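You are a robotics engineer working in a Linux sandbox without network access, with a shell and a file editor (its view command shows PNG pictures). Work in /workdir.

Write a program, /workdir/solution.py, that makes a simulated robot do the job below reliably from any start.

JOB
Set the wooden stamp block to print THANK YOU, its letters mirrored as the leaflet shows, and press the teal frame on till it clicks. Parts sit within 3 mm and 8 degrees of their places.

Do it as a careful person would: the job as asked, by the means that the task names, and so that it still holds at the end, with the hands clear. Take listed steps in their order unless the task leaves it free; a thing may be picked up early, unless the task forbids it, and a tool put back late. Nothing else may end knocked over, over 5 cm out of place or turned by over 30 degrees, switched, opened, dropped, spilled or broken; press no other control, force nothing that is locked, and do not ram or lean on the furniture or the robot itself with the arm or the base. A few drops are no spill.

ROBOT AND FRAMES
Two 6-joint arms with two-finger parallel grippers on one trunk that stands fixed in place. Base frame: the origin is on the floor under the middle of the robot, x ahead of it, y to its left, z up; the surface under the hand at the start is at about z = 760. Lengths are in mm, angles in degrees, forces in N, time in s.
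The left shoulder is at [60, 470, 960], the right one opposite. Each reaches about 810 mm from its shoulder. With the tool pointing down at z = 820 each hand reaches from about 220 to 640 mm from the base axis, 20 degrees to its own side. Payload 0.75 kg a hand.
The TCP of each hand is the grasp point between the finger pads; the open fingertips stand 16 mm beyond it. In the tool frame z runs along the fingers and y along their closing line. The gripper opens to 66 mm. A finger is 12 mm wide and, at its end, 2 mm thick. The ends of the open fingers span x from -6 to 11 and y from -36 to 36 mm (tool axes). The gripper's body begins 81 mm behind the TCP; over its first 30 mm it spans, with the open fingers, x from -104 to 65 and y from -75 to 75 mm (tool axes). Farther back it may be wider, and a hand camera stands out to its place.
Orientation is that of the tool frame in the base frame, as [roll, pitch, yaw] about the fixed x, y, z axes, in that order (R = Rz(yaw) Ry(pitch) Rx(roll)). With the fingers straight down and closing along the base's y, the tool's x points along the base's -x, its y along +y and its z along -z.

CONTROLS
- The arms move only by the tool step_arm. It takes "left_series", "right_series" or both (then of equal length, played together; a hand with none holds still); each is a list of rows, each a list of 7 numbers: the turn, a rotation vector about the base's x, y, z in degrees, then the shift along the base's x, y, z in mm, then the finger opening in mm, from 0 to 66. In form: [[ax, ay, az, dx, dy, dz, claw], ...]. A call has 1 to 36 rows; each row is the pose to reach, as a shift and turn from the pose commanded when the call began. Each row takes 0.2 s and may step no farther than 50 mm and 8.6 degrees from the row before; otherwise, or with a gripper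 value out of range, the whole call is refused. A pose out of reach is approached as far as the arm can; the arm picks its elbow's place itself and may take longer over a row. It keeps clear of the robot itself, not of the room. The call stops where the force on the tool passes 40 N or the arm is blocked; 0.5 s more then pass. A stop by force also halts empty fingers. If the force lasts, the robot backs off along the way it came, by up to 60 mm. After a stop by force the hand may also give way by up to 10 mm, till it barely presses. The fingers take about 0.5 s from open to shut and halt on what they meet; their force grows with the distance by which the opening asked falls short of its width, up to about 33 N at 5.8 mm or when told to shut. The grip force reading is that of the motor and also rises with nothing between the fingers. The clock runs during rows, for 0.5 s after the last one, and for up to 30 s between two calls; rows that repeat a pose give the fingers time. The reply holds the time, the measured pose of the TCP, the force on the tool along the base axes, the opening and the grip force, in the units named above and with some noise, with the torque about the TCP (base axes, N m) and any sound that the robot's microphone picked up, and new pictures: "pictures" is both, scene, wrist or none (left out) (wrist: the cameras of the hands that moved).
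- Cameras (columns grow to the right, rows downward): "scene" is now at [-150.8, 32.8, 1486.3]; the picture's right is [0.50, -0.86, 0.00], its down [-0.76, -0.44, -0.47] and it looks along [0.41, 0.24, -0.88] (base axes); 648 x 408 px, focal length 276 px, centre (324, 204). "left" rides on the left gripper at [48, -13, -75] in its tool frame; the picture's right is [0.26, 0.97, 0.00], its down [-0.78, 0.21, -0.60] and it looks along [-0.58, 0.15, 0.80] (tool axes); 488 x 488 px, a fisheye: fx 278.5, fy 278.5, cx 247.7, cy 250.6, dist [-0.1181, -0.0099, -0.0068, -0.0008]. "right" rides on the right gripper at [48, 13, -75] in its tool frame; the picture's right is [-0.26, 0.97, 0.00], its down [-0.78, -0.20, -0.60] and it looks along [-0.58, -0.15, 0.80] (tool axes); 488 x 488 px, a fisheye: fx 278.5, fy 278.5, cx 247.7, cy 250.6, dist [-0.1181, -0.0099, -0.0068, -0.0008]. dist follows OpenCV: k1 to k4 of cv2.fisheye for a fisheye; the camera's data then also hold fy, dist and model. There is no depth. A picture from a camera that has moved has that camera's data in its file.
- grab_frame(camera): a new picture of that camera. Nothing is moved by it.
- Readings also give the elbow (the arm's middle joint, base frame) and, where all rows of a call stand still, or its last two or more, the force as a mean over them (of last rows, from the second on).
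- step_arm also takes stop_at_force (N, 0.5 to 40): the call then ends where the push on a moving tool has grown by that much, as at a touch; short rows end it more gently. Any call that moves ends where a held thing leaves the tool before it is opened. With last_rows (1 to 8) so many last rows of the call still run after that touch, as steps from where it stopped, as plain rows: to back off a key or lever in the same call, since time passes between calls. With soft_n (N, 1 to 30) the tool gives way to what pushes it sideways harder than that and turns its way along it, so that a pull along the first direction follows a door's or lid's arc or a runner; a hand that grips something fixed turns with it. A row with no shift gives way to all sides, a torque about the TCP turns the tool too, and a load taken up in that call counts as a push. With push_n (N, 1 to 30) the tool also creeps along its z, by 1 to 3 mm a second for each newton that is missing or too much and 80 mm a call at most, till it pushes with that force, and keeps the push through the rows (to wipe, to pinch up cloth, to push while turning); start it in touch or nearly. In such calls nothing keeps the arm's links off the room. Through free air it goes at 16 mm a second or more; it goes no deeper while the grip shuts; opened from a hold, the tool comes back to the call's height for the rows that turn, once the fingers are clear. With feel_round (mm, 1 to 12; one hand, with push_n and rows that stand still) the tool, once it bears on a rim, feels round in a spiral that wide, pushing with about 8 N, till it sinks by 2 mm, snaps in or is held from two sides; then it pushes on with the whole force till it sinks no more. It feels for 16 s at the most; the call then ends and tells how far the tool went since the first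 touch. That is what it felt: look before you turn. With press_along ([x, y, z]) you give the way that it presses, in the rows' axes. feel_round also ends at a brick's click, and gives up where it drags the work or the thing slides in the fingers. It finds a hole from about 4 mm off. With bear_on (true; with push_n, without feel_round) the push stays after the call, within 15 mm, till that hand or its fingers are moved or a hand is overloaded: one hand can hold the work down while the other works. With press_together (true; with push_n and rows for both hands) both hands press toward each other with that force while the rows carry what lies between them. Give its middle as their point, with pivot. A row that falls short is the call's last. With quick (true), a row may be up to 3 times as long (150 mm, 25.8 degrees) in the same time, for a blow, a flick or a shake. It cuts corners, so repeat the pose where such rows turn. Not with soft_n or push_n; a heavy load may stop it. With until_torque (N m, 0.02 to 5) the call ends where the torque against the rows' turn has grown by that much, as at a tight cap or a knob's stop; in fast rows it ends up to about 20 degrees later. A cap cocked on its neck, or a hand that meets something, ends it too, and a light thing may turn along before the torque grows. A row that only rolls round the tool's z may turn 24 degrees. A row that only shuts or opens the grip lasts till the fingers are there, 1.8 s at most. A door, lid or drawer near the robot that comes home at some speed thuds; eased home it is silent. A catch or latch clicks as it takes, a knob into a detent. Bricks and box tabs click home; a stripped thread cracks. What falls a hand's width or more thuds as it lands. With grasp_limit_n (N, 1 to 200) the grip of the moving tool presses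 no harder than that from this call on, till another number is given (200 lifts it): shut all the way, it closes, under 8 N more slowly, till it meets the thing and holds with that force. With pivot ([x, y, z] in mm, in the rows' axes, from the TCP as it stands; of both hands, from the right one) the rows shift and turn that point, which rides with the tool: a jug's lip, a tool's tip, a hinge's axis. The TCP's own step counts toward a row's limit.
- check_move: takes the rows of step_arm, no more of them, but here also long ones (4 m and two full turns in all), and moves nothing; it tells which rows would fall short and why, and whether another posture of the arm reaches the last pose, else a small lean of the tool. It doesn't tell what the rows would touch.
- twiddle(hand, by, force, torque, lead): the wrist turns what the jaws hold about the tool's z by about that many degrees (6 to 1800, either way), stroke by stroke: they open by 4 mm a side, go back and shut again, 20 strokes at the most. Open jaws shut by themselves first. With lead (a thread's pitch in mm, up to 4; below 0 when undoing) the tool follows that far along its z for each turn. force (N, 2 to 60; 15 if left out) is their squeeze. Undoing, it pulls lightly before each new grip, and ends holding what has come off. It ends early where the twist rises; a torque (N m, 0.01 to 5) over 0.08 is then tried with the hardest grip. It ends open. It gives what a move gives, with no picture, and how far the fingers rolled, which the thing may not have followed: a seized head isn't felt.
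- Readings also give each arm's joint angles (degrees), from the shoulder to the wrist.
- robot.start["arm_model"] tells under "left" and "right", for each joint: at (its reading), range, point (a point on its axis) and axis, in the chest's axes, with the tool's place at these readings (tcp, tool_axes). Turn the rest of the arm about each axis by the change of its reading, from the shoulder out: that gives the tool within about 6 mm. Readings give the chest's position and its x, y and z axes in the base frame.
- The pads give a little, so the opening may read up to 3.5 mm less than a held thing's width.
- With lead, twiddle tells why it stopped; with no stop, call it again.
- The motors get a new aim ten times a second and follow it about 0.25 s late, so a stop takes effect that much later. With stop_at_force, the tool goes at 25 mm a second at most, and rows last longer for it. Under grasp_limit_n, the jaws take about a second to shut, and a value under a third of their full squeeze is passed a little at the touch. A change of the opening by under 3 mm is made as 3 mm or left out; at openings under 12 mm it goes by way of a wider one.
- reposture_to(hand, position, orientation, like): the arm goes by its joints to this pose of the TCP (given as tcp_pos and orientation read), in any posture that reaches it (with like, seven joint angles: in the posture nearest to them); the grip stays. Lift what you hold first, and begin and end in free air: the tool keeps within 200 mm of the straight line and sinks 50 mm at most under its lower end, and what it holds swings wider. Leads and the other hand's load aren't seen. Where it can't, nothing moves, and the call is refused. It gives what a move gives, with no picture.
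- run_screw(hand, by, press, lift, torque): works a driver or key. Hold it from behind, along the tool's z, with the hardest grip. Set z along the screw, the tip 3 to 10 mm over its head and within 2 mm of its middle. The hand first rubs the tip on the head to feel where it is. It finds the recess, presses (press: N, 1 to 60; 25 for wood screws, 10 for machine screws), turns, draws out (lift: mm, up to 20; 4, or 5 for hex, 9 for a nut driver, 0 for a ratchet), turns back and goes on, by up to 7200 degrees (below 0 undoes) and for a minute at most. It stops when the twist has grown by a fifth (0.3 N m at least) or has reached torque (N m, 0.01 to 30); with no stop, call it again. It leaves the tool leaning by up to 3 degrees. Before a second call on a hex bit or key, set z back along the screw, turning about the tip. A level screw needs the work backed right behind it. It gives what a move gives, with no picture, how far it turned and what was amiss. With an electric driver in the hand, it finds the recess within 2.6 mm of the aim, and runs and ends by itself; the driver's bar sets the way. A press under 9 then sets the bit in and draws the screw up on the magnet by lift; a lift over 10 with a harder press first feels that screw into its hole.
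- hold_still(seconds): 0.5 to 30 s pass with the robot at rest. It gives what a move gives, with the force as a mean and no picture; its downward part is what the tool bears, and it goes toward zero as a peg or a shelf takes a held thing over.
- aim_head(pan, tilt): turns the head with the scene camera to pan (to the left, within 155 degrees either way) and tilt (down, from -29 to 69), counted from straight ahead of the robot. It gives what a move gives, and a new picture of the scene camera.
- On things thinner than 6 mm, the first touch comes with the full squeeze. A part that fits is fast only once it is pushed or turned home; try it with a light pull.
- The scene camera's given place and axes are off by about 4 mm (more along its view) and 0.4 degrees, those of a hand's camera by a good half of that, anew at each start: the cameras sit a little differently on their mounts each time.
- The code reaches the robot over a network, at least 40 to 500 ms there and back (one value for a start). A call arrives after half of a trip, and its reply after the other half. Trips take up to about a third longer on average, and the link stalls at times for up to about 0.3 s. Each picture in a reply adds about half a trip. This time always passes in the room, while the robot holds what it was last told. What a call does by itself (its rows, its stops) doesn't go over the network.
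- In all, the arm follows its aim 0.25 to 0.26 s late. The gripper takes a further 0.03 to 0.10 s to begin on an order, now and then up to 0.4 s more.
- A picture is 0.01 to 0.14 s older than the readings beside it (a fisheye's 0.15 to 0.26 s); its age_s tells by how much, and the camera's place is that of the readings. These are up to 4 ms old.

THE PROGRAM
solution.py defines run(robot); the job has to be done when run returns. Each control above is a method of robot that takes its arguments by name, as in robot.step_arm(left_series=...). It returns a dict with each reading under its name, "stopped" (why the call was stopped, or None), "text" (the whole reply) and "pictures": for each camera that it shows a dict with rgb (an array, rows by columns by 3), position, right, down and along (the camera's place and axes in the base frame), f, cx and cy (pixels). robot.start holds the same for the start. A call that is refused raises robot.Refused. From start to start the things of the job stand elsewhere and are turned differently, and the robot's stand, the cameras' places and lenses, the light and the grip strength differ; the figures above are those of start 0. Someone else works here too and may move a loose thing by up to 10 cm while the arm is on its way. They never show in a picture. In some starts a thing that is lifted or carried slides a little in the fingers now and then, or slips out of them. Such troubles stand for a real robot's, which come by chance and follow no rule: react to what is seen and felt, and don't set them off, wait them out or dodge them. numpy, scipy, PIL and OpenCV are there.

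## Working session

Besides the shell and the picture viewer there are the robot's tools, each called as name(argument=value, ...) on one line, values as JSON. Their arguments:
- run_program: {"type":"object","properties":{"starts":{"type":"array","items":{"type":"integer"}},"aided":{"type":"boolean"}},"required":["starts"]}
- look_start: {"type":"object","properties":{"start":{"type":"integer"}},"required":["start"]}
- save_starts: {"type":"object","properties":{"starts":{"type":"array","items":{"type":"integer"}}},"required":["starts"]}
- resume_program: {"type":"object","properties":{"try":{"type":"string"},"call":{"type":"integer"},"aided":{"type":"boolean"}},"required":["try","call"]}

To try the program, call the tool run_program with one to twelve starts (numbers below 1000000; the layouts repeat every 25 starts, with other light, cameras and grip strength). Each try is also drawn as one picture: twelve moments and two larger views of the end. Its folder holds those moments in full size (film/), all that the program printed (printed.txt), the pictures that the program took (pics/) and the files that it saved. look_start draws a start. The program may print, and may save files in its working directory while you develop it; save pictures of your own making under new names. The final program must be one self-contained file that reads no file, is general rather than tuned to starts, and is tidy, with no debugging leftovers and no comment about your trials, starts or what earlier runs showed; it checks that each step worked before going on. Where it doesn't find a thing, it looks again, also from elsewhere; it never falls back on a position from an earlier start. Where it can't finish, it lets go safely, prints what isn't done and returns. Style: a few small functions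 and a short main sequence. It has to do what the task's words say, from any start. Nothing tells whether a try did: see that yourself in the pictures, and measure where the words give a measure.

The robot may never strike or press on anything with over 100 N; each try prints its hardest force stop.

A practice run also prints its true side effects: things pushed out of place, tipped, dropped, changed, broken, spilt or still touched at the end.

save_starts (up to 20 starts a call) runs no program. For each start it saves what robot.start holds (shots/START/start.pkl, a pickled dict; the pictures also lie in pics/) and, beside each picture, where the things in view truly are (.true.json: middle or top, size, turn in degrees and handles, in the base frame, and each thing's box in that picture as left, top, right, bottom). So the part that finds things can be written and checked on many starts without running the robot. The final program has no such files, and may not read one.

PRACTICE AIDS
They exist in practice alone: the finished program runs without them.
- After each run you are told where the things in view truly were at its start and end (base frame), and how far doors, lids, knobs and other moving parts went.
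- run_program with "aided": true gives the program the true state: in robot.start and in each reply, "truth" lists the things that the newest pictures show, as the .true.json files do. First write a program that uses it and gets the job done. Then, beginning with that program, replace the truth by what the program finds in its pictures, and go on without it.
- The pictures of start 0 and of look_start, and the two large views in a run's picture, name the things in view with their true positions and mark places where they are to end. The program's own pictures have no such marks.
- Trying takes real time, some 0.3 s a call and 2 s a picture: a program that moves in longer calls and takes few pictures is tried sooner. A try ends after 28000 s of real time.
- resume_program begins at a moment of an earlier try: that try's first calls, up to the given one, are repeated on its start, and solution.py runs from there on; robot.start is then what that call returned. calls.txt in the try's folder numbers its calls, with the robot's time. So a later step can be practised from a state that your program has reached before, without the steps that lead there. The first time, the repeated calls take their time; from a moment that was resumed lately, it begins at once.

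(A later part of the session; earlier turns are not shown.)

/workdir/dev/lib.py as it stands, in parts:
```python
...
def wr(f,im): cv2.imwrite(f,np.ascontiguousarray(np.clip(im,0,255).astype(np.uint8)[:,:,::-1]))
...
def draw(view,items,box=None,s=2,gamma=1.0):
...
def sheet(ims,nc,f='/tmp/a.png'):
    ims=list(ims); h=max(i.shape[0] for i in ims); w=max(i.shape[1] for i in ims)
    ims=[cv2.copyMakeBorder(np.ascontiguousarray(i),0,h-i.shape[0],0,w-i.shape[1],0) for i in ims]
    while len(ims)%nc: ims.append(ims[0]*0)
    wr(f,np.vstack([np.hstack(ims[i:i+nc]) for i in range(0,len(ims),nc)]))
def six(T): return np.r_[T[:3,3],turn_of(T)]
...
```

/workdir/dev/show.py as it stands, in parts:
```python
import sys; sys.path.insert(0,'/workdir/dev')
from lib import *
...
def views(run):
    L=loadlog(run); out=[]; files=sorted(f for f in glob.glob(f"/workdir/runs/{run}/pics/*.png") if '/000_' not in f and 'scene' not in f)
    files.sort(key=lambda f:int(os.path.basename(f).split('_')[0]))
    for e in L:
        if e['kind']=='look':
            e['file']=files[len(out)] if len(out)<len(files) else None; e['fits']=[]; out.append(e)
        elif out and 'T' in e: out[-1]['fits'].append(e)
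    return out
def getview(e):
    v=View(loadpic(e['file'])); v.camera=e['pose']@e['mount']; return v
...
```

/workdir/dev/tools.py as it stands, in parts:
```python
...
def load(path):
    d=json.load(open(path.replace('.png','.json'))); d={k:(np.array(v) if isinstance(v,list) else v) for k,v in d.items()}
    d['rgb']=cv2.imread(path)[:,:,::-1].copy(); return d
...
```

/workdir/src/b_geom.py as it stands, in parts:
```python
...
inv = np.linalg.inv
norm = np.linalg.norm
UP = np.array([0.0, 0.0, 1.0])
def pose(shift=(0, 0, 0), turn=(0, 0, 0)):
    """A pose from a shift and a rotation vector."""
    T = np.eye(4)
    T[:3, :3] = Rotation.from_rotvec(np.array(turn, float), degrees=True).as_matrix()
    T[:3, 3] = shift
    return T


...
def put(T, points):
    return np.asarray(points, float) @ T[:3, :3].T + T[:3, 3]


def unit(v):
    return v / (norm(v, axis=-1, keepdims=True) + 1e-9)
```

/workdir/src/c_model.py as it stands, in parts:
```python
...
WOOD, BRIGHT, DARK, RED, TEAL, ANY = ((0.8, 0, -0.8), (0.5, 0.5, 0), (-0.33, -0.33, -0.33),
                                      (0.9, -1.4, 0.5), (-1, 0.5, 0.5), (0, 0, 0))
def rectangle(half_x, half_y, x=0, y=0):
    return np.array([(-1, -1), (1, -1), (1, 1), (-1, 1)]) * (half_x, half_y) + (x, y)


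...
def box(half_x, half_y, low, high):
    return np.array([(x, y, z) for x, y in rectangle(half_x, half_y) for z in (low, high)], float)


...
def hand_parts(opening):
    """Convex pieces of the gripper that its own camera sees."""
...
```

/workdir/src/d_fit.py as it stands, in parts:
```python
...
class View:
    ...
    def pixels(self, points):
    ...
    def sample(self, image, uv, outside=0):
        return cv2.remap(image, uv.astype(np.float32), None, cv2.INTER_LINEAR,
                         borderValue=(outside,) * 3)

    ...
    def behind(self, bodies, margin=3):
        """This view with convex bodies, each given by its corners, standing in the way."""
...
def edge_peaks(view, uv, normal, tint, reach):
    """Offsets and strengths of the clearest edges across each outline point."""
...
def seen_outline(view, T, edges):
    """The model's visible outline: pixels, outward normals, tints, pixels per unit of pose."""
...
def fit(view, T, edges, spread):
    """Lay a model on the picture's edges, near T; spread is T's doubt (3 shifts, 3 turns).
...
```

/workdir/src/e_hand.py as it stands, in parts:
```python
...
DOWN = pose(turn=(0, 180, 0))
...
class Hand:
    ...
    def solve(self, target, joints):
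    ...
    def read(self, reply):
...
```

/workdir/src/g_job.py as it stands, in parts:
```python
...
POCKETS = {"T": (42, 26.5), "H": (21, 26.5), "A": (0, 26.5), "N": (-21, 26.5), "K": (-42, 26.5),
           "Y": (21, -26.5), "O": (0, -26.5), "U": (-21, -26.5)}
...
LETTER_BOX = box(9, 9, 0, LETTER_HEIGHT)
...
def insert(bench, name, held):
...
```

View /tmp/a.png

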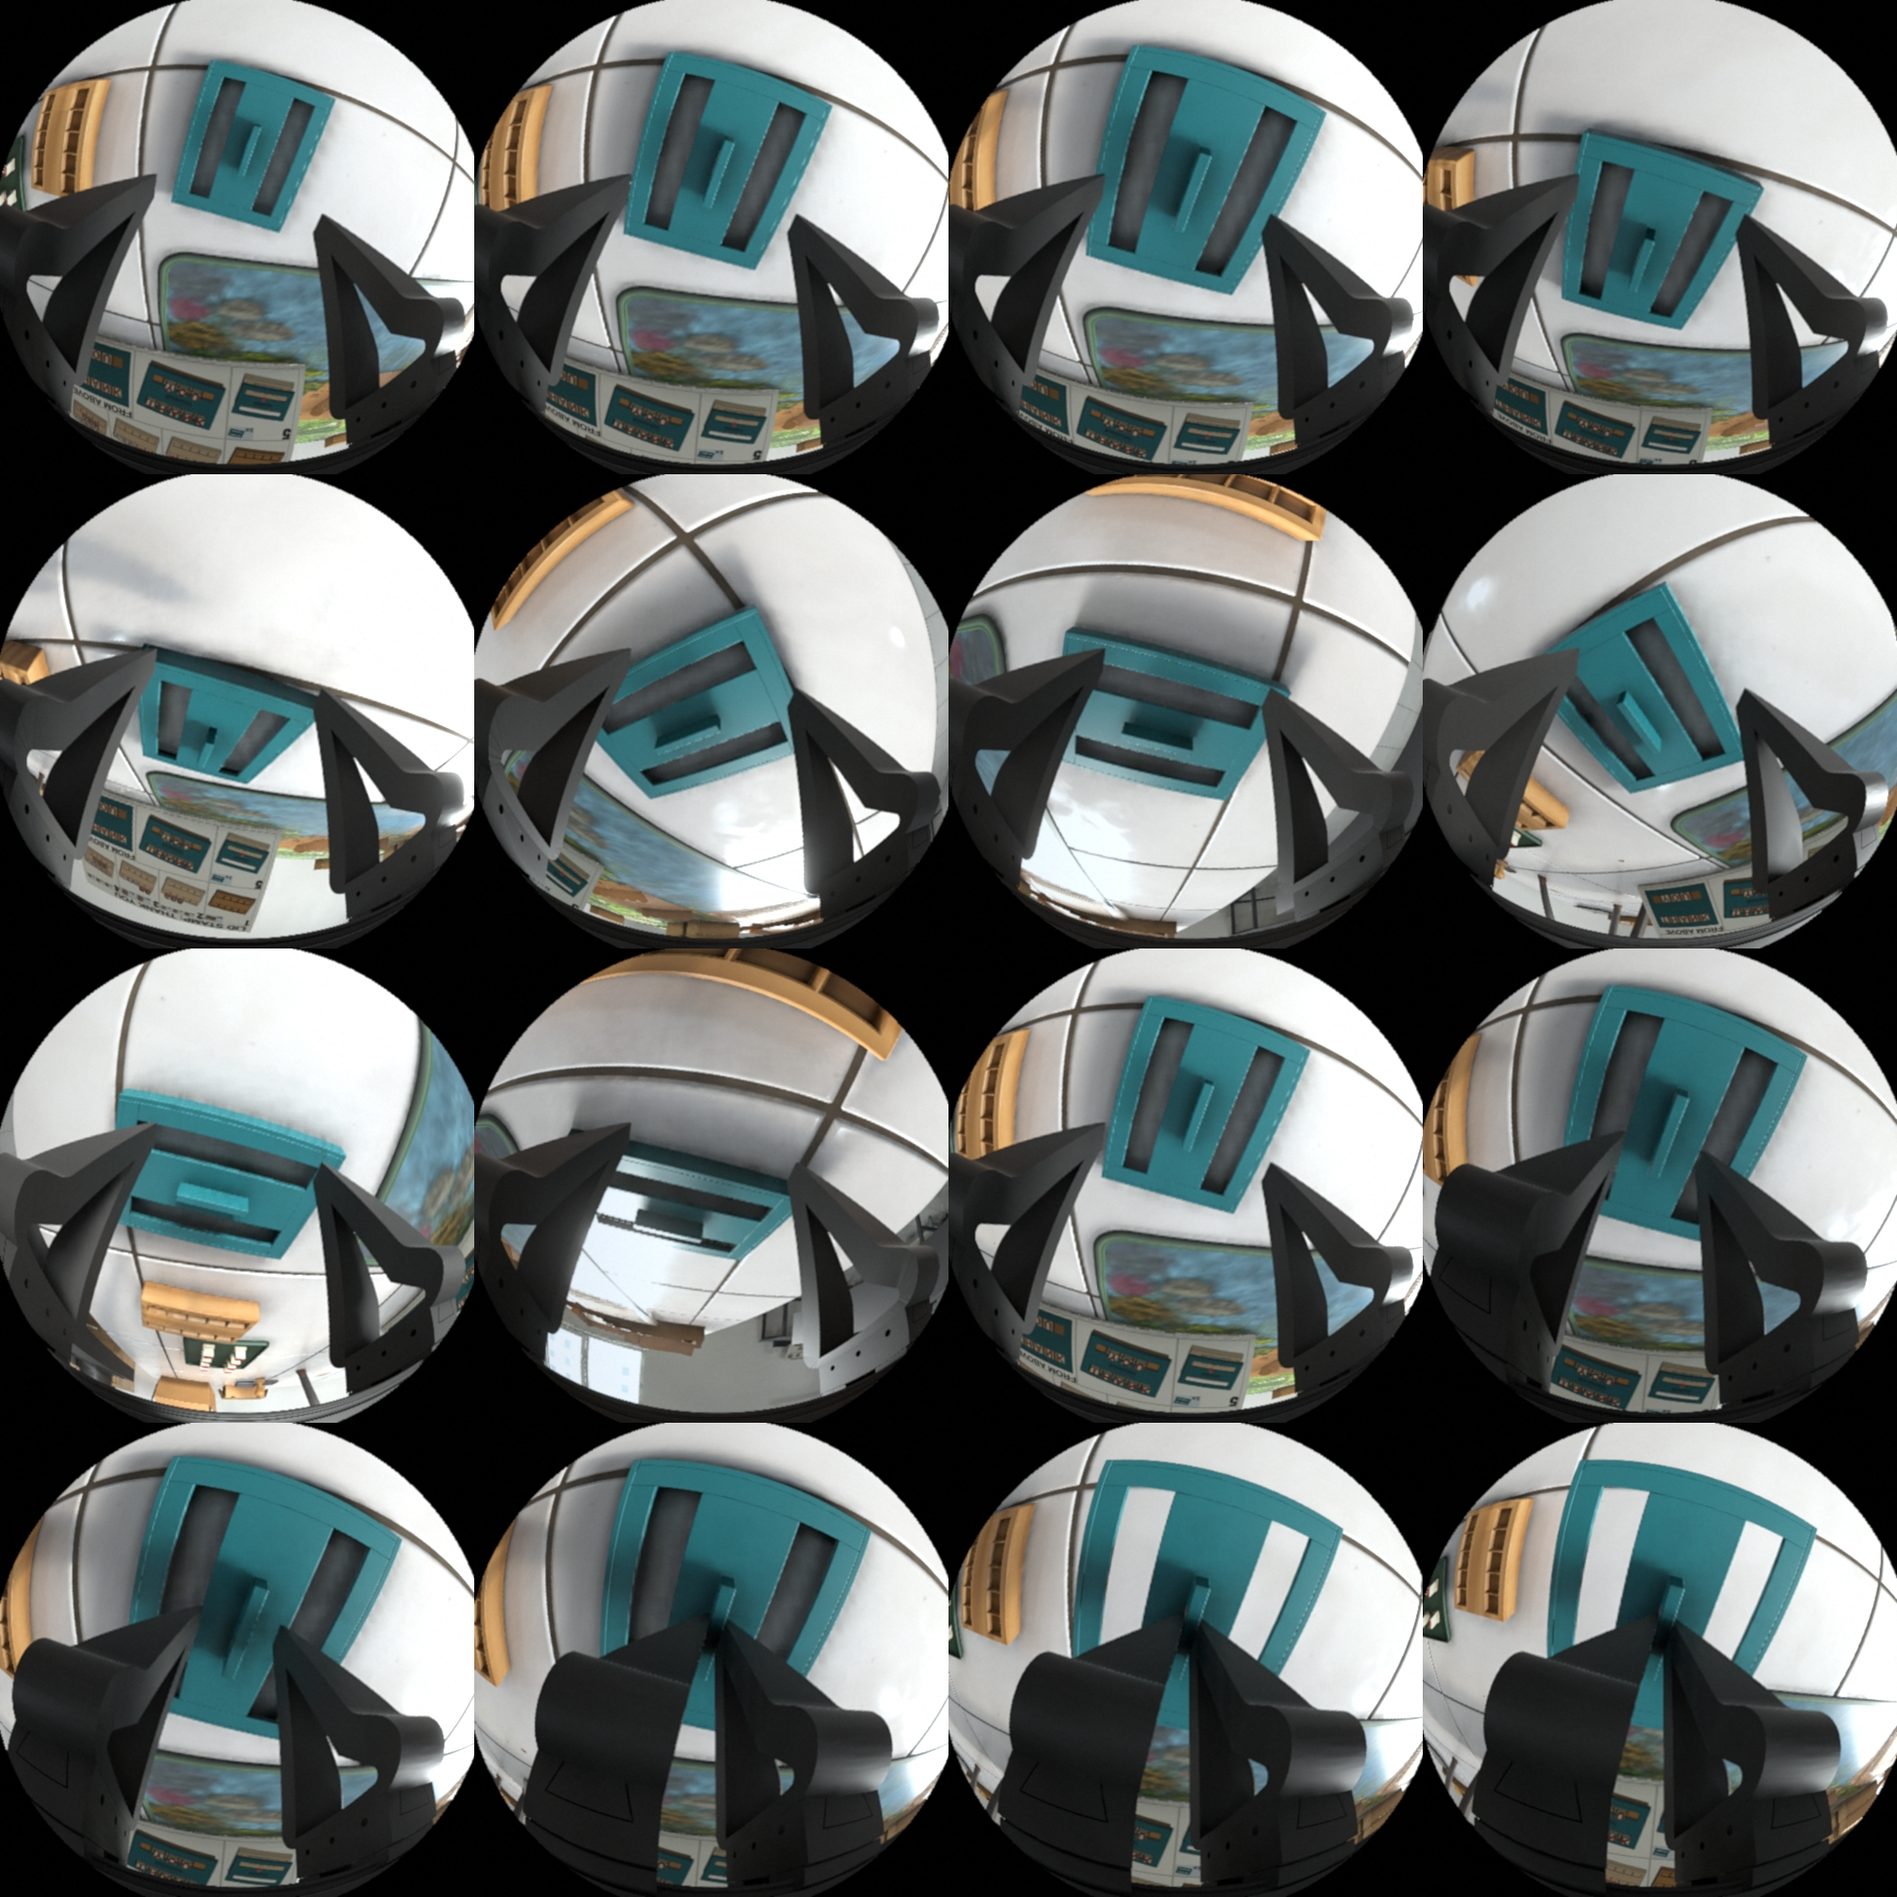

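```bash
cd /workdir; cat > dev/framefit.py <<'EOF'
from show import *
np.set_printoptions(precision=2, suppress=True, linewidth=200,formatter={'float':lambda x:f'{x:6.2f}'})
V=views('014_start1'); F=V[0]['fits'][0]['T']
def E(a,b,fa,fb,n): 
    a,b=np.array(a,float),np.array(b,float); return [(a+(b-a)*(k+1)/(n+1),fa,fb,TEAL) for k in range(n)]
def R(poly,z,n,f=UP):
    c=np.array([(x,y,z) for x,y in poly],float)
    return [p for i,(a,b) in enumerate(zip(c,np.roll(c,-1,0))) for p in E(a,b,f,unit(np.cross(b-a,UP)),n[i%2])]
def model(p):
    H,t,wx,y0,y1=p
    e=R(rectangle(62.5,47.5),H,(30,24))+R(rectangle(62.5,47.5),0,(30,24),-UP)
    for s in(-1,1):
        w=rectangle(wx,(y1-y0)/2,0,s*(y0+y1)/2)[::-1]
        e+=R(w,H,(24,6))+R(w,H-t,(24,6),-UP)
    return np.array(e)
p=np.array([9,2.5,50,18,35.]); vs=[];Ts=[]
for i,e in enumerate(V):
    v=getview(e).behind([put(e['pose'],x) for x in hand_parts(e['opening'])])
    G=F if i<14 else e['pose']@inv(V[13]['pose'])@Ts[13]
    T,s=fit(v,G,model(p),(5,5,5,2,2,3)); vs.append(v); Ts.append(T); print(i,round(s,2),six(inv(G)@T))
for it in range(6):
    M=model(p); N=np.zeros((5,5)); b=np.zeros(5); sh=[]
    for i,v in enumerate(vs):
        Ts[i],s=fit(v,Ts[i],M,(1,1,1,.5,.5,.5)); sh.append(s)
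        if s<0.5: continue
        uv,n,tint,g=seen_outline(v,Ts[i],M); alluv=v.pixels(put(Ts[i],M[:,0])); idx=[np.argmin(norm(alluv-u,axis=1)) for u in uv]
        J=np.array([((v.pixels(put(Ts[i],model(p+d)[idx,0]))-uv)*n).sum(1)*10 for d in np.eye(5)*.1]).T
        off,st=edge_peaks(v,uv,n,tint,4); vote=st*np.exp(-.5*(off/1.2)**2); k=vote.argmax(1); w=vote.max(1); r=off[range(len(k)),k]
        A=np.hstack([J,g]); Hh=(A.T*w)@A+1e-3*np.eye(11); bb=(A.T*w)@r
        K=Hh[:5,5:]@inv(Hh[5:,5:]); N+=Hh[:5,:5]-K@Hh[5:,:5]; b+=bb[:5]-K@bb[5:]
    p=p+np.linalg.solve(N,b); print(p,np.mean(sh))
print(np.array(sh))
pickle.dump((p,Ts),open('/tmp/frame.pkl','wb'))
sheet([draw(vs[i],[(Ts[i],model(p))],(80,10,430,380),2,0.7) for i in (2,5,8,12,14,7)],3)
# rib top
v=vs[12]; 
for z in (21,):
    uvs=v.pixels(put(Ts[12],np.dstack([*np.meshgrid(np.arange(-30,30,.1),np.arange(-10,10,.1)),np.full((200,600),z)]))); wr('/tmp/b.png',v.sample(v.rgb,uvs)*1.5)
EOF
cd dev; python3 framefit.py
```

```text
0 0.77 [  0.70   9.23  -0.73   2.31   0.59  -2.34]
1 0.72 [  0.73   5.87  -0.93   2.34   0.57  -2.71]
2 0.67 [  0.42   4.33  -0.30   2.32   0.67  -2.76]
3 0.64 [  0.74   1.90  -1.04   2.24   0.68  -2.98]
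4 0.59 [  4.89  -3.50   0.29   2.39  -0.33  -3.04]
5 0.49 [  3.61   4.75  -1.57   2.68  -0.71  -3.65]
6 0.5 [ -0.79  11.81  -5.68   4.34  -0.16  -3.10]
7 0.74 [ -0.96   1.62  -3.68   2.31   0.34  -2.81]
8 0.74 [ -2.38   3.92  -1.95   3.03   0.95  -2.93]
9 0.26 [ 12.06  -1.68   8.83   1.17   0.70  -0.98]
10 0.73 [  0.60   6.08  -0.43   2.33   0.63  -2.68]
11 0.68 [  0.51   3.70  -0.17   2.19   0.65  -2.94]
12 0.61 [  0.35   2.81  -0.14   2.16   0.63  -3.03]
13 0.62 [  0.51   1.44   0.12   1.35   0.36  -0.36]
14 0.62 [  0.05  -0.47  -0.40  -2.00  -0.16   0.12]
15 0.62 [  0.06  -0.51  -0.37  -2.16  -0.18   0.16]
[  9.53   1.67  49.93  17.77  34.78] 0.6260160027485462
[  9.41   0.90  49.92  17.72  34.56] 0.6561186473619045
[  9.46   0.36  49.90  17.71  34.39] 0.6758314954278521
[  9.50   0.15  49.88  17.70  34.33] 0.6887623841024536
[  9.51   0.09  49.86  17.70  34.32] 0.6924370667810137
[  9.52   0.07  49.86  17.70  34.32] 0.6934755283979661
[  0.83   0.82   0.81   0.76   0.76   0.65   0.44   0.63   0.62   0.34   0.83   0.80   0.75   0.75   0.65   0.65]
```

View /tmp/a.png

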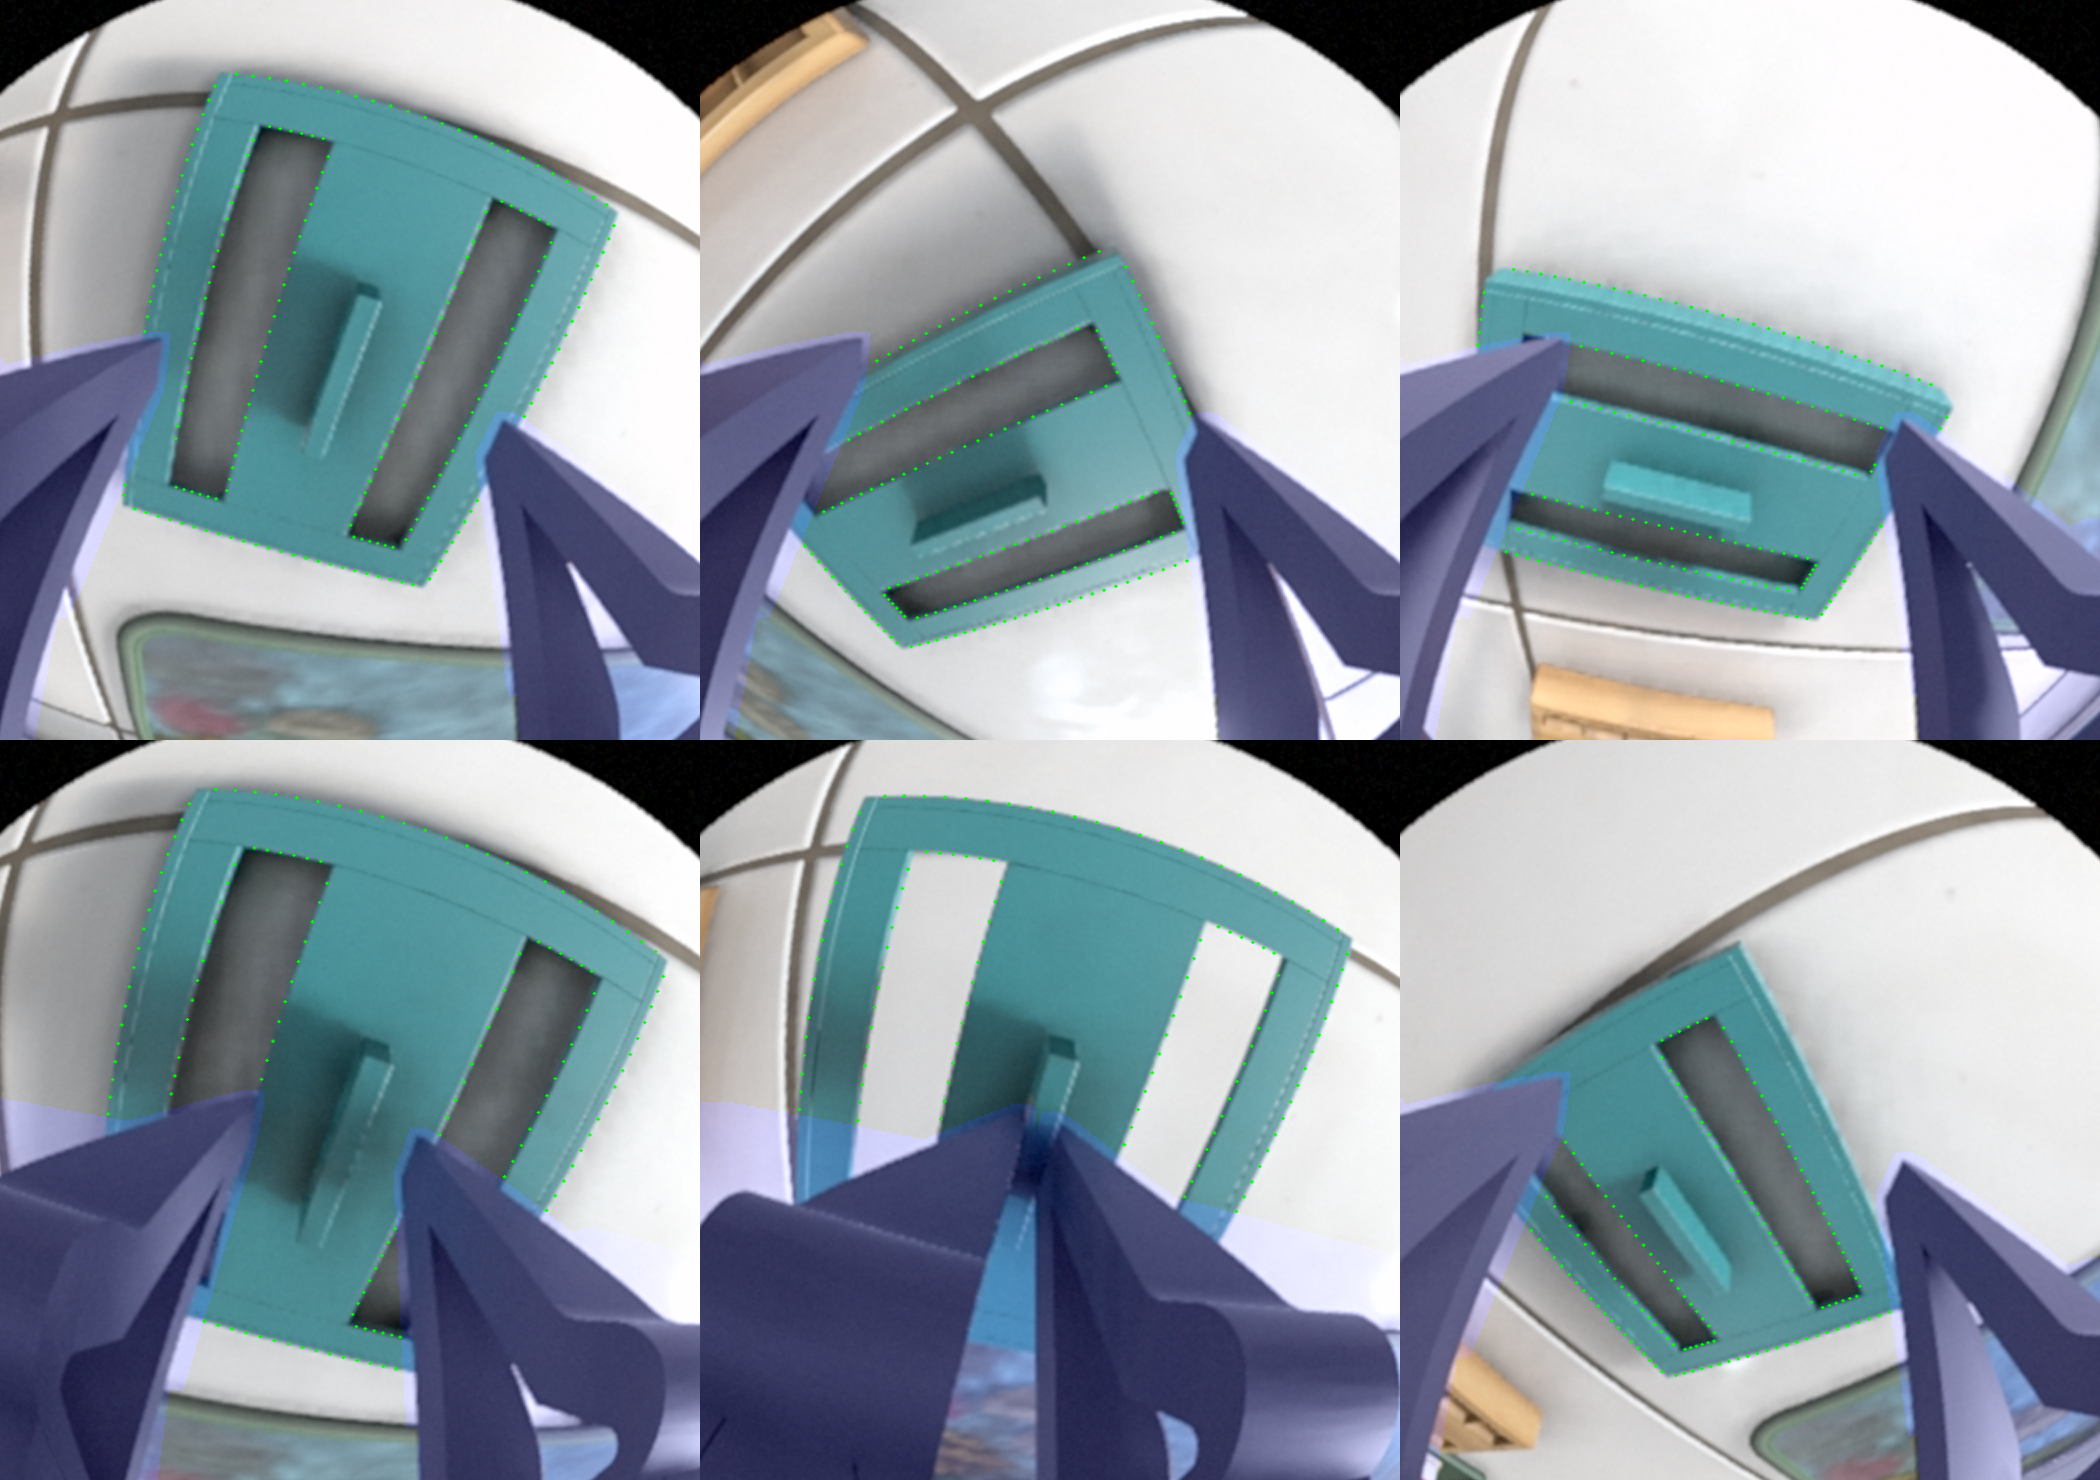

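```bash
cd /workdir; cat > dev/bundle.py <<'EOF'
from show import *
np.set_printoptions(precision=2, suppress=True, linewidth=200,formatter={'float':lambda x:f'{x:6.2f}'})
def E(a,b,fa,fb,n,t): 
    a,b=np.array(a,float),np.array(b,float); return [(a+(b-a)*(k+1)/(n+1),fa,fb,t) for k in range(n)]
def R(poly,z,n,t,f=UP):
    c=np.array([(x,y,z) for x,y in poly],float)
    return [p for i,(a,b) in enumerate(zip(c,np.roll(c,-1,0))) for p in E(a,b,f,unit(np.cross(b-a,UP)),n[i%2],t)]
def bundle(model,p,vs,Ts,its=5):
    p=np.array(p,float); n_=len(p)
    for it in range(its):
        M=model(p); N=np.zeros((n_,n_)); b=np.zeros(n_); sh=[]
        for i,v in enumerate(vs):
            Ts[i],s=fit(v,Ts[i],M,(1,1,1,.5,.5,.5)); sh.append(s)
            if s<0.5: continue
            uv,n,tint,g=seen_outline(v,Ts[i],M); alluv=v.pixels(put(Ts[i],M[:,0])); idx=[np.argmin(norm(alluv-u,axis=1)) for u in uv]
            J=np.array([((v.pixels(put(Ts[i],model(p+d)[idx,0]))-uv)*n).sum(1)*10 for d in np.eye(n_)*.1]).T
            off,st=edge_peaks(v,uv,n,tint,4); vote=st*np.exp(-.5*(off/1.2)**2); k=vote.argmax(1); w=vote.max(1); r=off[range(len(k)),k]
            A=np.hstack([J,g]); Hh=(A.T*w)@A+1e-3*np.eye(n_+6); bb=(A.T*w)@r
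            K=Hh[:n_,n_:]@inv(Hh[n_:,n_:]); N+=Hh[:n_,:n_]-K@Hh[n_:,:n_]; b+=bb[:n_]-K@bb[n_:]
        p=p+1.3*np.linalg.solve(N,b)
    print(p,round(np.mean(sh),3)); return p
EOF
cat > /tmp/t.py <<'EOF'
import sys; sys.path.insert(0,'/workdir/dev')
from bundle import *
vs=[];Ts=[]
for run in ('013_start0','013_start1'):
    seated=[]
    for e in views(run):
        b=[f for f in e['fits'] if f['kind']=='block']; h=[f for f in e['fits'] if f['kind']=='held']
        if not b: continue
        seated+=[f['name'] for f in e['fits'] if f['kind']=='seated']
        if len(seated)>3: break
        B=b[0]['T']
        v=getview(e).behind([put(e['pose'],x) for x in hand_parts(e['opening'])]+[put(f['T'],LETTER_BOX) for f in h]+[put(B@pose((*POCKETS[n],-6)),box(10,10,5,24)) for n in seated])
        vs.append(v);Ts.append(B)
print(len(vs))
def model(p):
    hy,py,px,sx,sy,H=p
    return np.array(R(rectangle(59,hy),0,(38,28),WOOD)+R(rectangle(59,hy),-H,(20,14),WOOD,-UP)+[q for x in range(-2,3) for y in(-py,py) for q in R(rectangle(sx,sy,x*px,y)[::-1],0,(7,7),BRIGHT)])
p=bundle(model,[44,26.5,21,9.75,9.75,24],vs,Ts)
ims=[]
for i in (0,2,len(vs)//2+2):
    v=vs[i]; g=np.dstack([*np.meshgrid(np.arange(-65,65,.1),np.arange(50,-50,-.1)),np.zeros((1000,1300))])
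    im=v.sample(v.rgb,v.pixels(put(Ts[i],g))).copy()
    for q in model(p)[:,0]: 
        if q[2]==0: cv2.circle(im,(int((q[0]+65)*10),int((50-q[1])*10)),2,(0,255,0),-1)
    ims.append(im[:,:900])
sheet(ims[1:],2)
EOF
python3 /tmp/t.py
```

```text
32
[ 43.92  30.56  21.12   9.52  13.89  24.00] 0.751
```

View /tmp/a.png

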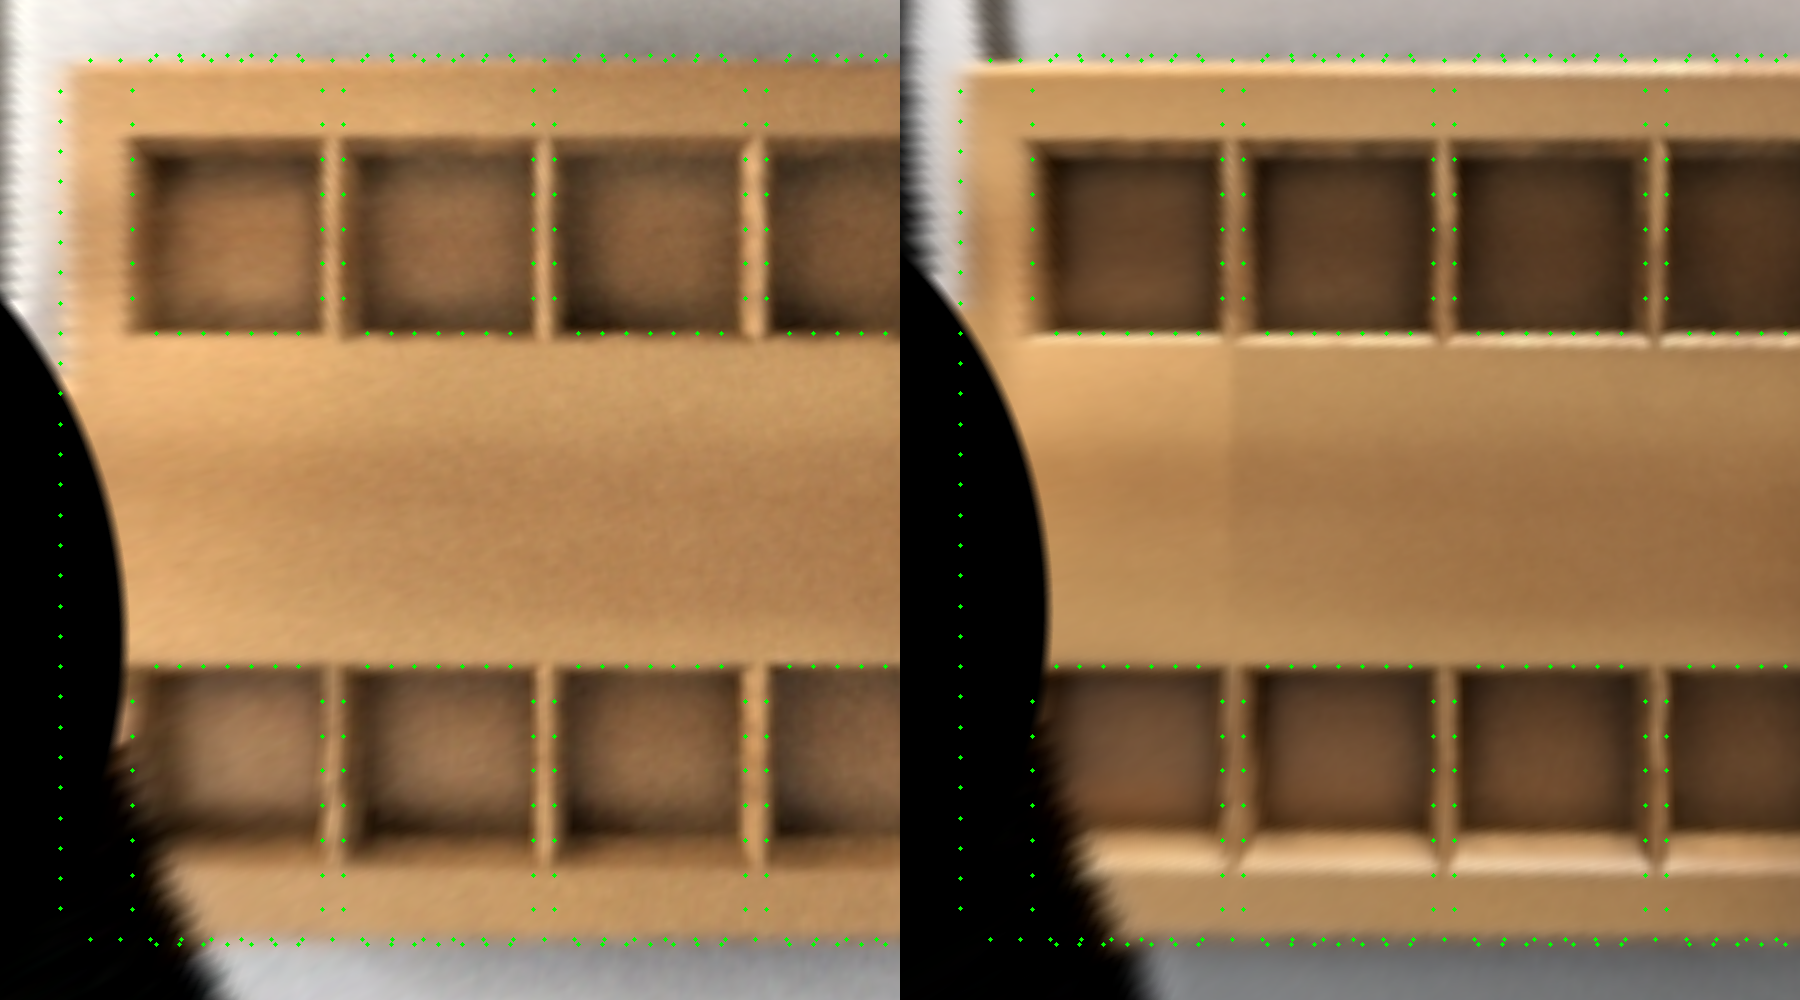

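```bash
cd /workdir; python3 - <<'EOF'
s=open('/tmp/t.py').read()
s=s[:s.index('def model')]+'''
def model(p):
    hx,hy,e,py,sx,d=p[:6]
    return np.array(R(rectangle(hx,hy),-e,(38,28),WOOD)+R(rectangle(hx,hy),-24,(20,14),WOOD,-UP)+[q for x in range(-2,3) for y in(-26,26) for q in R(rectangle(sx,py,x*21,y)[::-1],-d,(7,7),BRIGHT)])
T0=list(Ts)
p=bundle(lambda p:model([p[0],p[1],0,p[2],p[3],p[4]]),[59,44,9.4,9.5,.5],vs,Ts)
print(np.mean([six(inv(a)@b) for a,b in zip(T0,Ts)],0))
p=bundle(lambda p:model([59,44,p[0],p[1],p[2],p[3]]),[0,9.4,9.5,.5],vs,Ts)
print(np.mean([six(inv(a)@b) for a,b in zip(T0,Ts)],0))
V=views('014_start1'); _,Ts=pickle.load(open('/tmp/frame.pkl','rb'))
vs=[getview(e).behind([put(e['pose'],x) for x in hand_parts(e['opening'])]) for e in V]
for tint in (TEAL,ANY,(-1.4,0.7,0.7)):
  def model(p):
    H,t,wx,w,hx,hy=p
    e=R(rectangle(hx,hy),H,(30,24),tint)+R(rectangle(hx,hy),0,(30,24),tint,-UP)
    for s in(-1,1):
        q=rectangle(wx,w,0,s*26)[::-1]
        e+=R(q,H,(24,6),tint)+R(q,H-t,(24,6),tint,-UP)
    return np.array(e)
  T2=list(Ts); p=bundle(model,[9.5,1,50,8.5,62.5,47.5],vs,T2)
ims=[]
for i in (2,8):
    v=vs[i]; g=np.dstack([*np.meshgrid(np.arange(-65,65,.1),np.arange(50,-50,-.1)),np.full((1000,1300),p[0])])
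    im=v.sample(v.rgb,v.pixels(put(T2[i],g))).copy()*1.3
    for q in model(p)[:,0]: 
        if q[2]==p[0]: cv2.circle(im,(int((q[0]+65)*10),int((50-q[1])*10)),2,(255,0,0),-1)
    ims.append(im[:,:900])
sheet(ims,2)
'''
open('/tmp/t2.py','w').write(s)
EOF
python3 /tmp/t2.py
```

```text
32
[ 58.89  43.96   9.45   9.49  -0.97] 0.81
[ -0.28   0.09  -0.15  -0.41   0.08  -0.04]
[  1.69   9.45   9.49   0.63] 0.81
[ -0.26   0.10   1.20  -0.45   0.08  -0.04]
[  9.53   0.13  49.93   8.31  62.57  47.45] 0.694
[  9.27  -0.17  49.62   8.24  62.31  47.35] 0.718
[  9.46   0.25  49.93   8.32  62.54  47.41] 0.762
```

View /tmp/a.png

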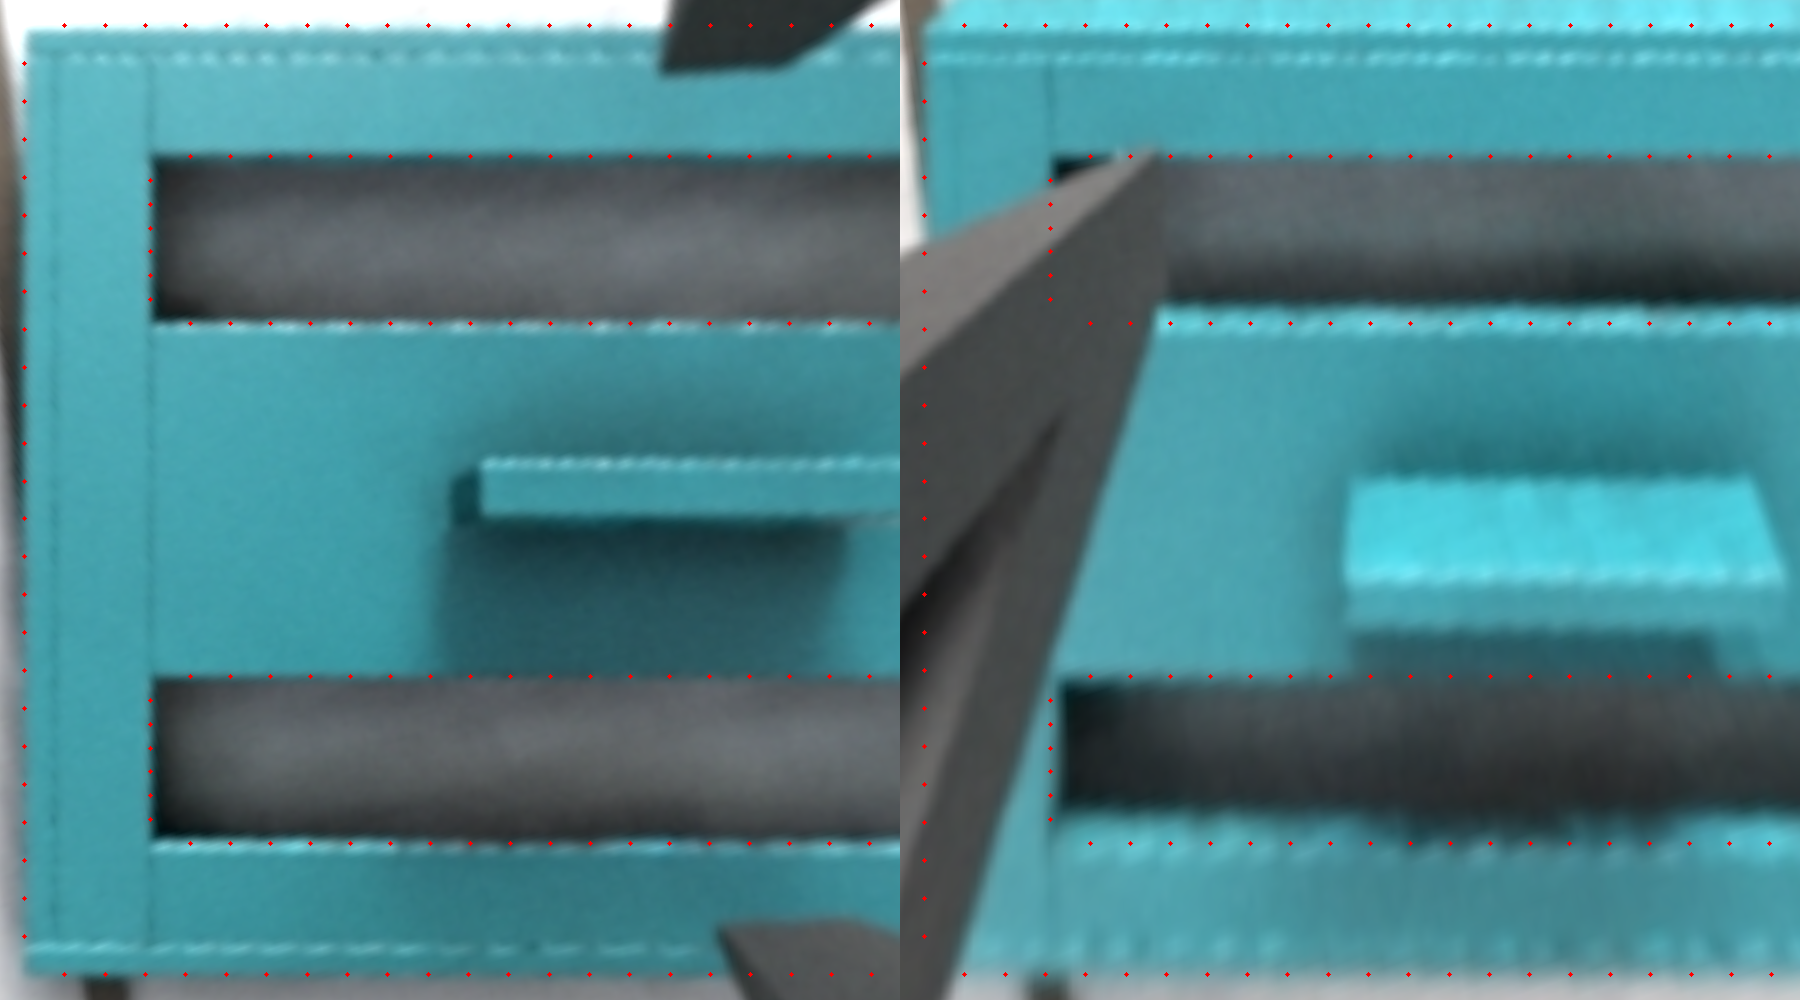

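```bash
cd /workdir; cat > /tmp/t3.py <<'EOF'
import sys; sys.path.insert(0,'/workdir/dev')
from bundle import *
V=views('014_start1'); _,Ts=pickle.load(open('/tmp/frame.pkl','rb'))
vs=[getview(e).behind([put(e['pose'],x) for x in hand_parts(e['opening'])]) for e in V]
for tint in ((-1.4,0.7,0.7),(-1.5,1,0.5),ANY):
  def model(p):
    H,Hw,Hb,wx,w,hx,hy=p
    e=R(rectangle(hx,hy),H,(30,24),tint)+R(rectangle(hx,hy),0.5,(30,24),tint,-UP)
    for s in(-1,1):
        q=rectangle(wx,w,0,s*26)[::-1]
        e+=R(q,Hw,(24,6),tint)+R(q,Hb,(24,6),tint,-UP)
    return np.array(e)
  T2=list(Ts); p0=np.array([9.5,9.5,7.5,50,8.5,62.5,47.5])
  for i in range(len(vs)): T2[i]=fit(vs[i],T2[i],model(p0),(2,2,2,1,1,1))[0]
  p=bundle(lambda q:model([*q[:5],62.5,q[5]]),[9.5,9.5,7.5,50,8.5,47.5],vs,T2)
  print(np.array([fit(v,T,model([*p[:5],62.5,p[5]]),(1,1,1,.5,.5,.5))[1] for v,T in zip(vs,T2)]))
  print([six(DOWN@inv(V[i]['pose'])@T2[i]) for i in (13,14,15)])
EOF
python3 /tmp/t3.py
```

```text
[  8.93   9.68   8.69  49.89   8.41  47.46] 0.761
[  0.90   0.89   0.86   0.82   0.82   0.74   0.54   0.71   0.68   0.42   0.89   0.86   0.82   0.80   0.72   0.73]
[array([ -3.82,   0.95, -28.42,   2.51,   1.02,  -0.17]), array([ -3.74,   0.40, -28.82,   0.98,   0.32,  -0.05]), array([ -3.74,   0.38, -28.77,   0.72,   0.32,  -0.00])]
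[  8.92   9.68   8.68  49.90   8.41  47.47] 0.769
[  0.90   0.89   0.86   0.83   0.83   0.75   0.55   0.72   0.69   0.42   0.90   0.86   0.82   0.81   0.73   0.74]
[array([ -3.82,   0.94, -28.40,   2.51,   1.01,  -0.17]), array([ -3.74,   0.40, -28.82,   0.99,   0.32,  -0.04]), array([ -3.73,   0.38, -28.77,   0.73,   0.33,   0.00])]
[  8.79   9.43   9.09  49.73   8.30  47.49] 0.718
[  0.73   0.76   0.77   0.78   0.77   0.75   0.59   0.67   0.57   0.73   0.74   0.75   0.74   0.70   0.72   0.71]
[array([ -3.79,   0.99, -28.05,   1.96,   0.40,  -0.23]), array([ -4.00,   0.35, -29.09,   1.05,   1.14,   0.10]), array([ -3.96,   0.28, -29.04,   0.87,   1.07,   0.15])]
```

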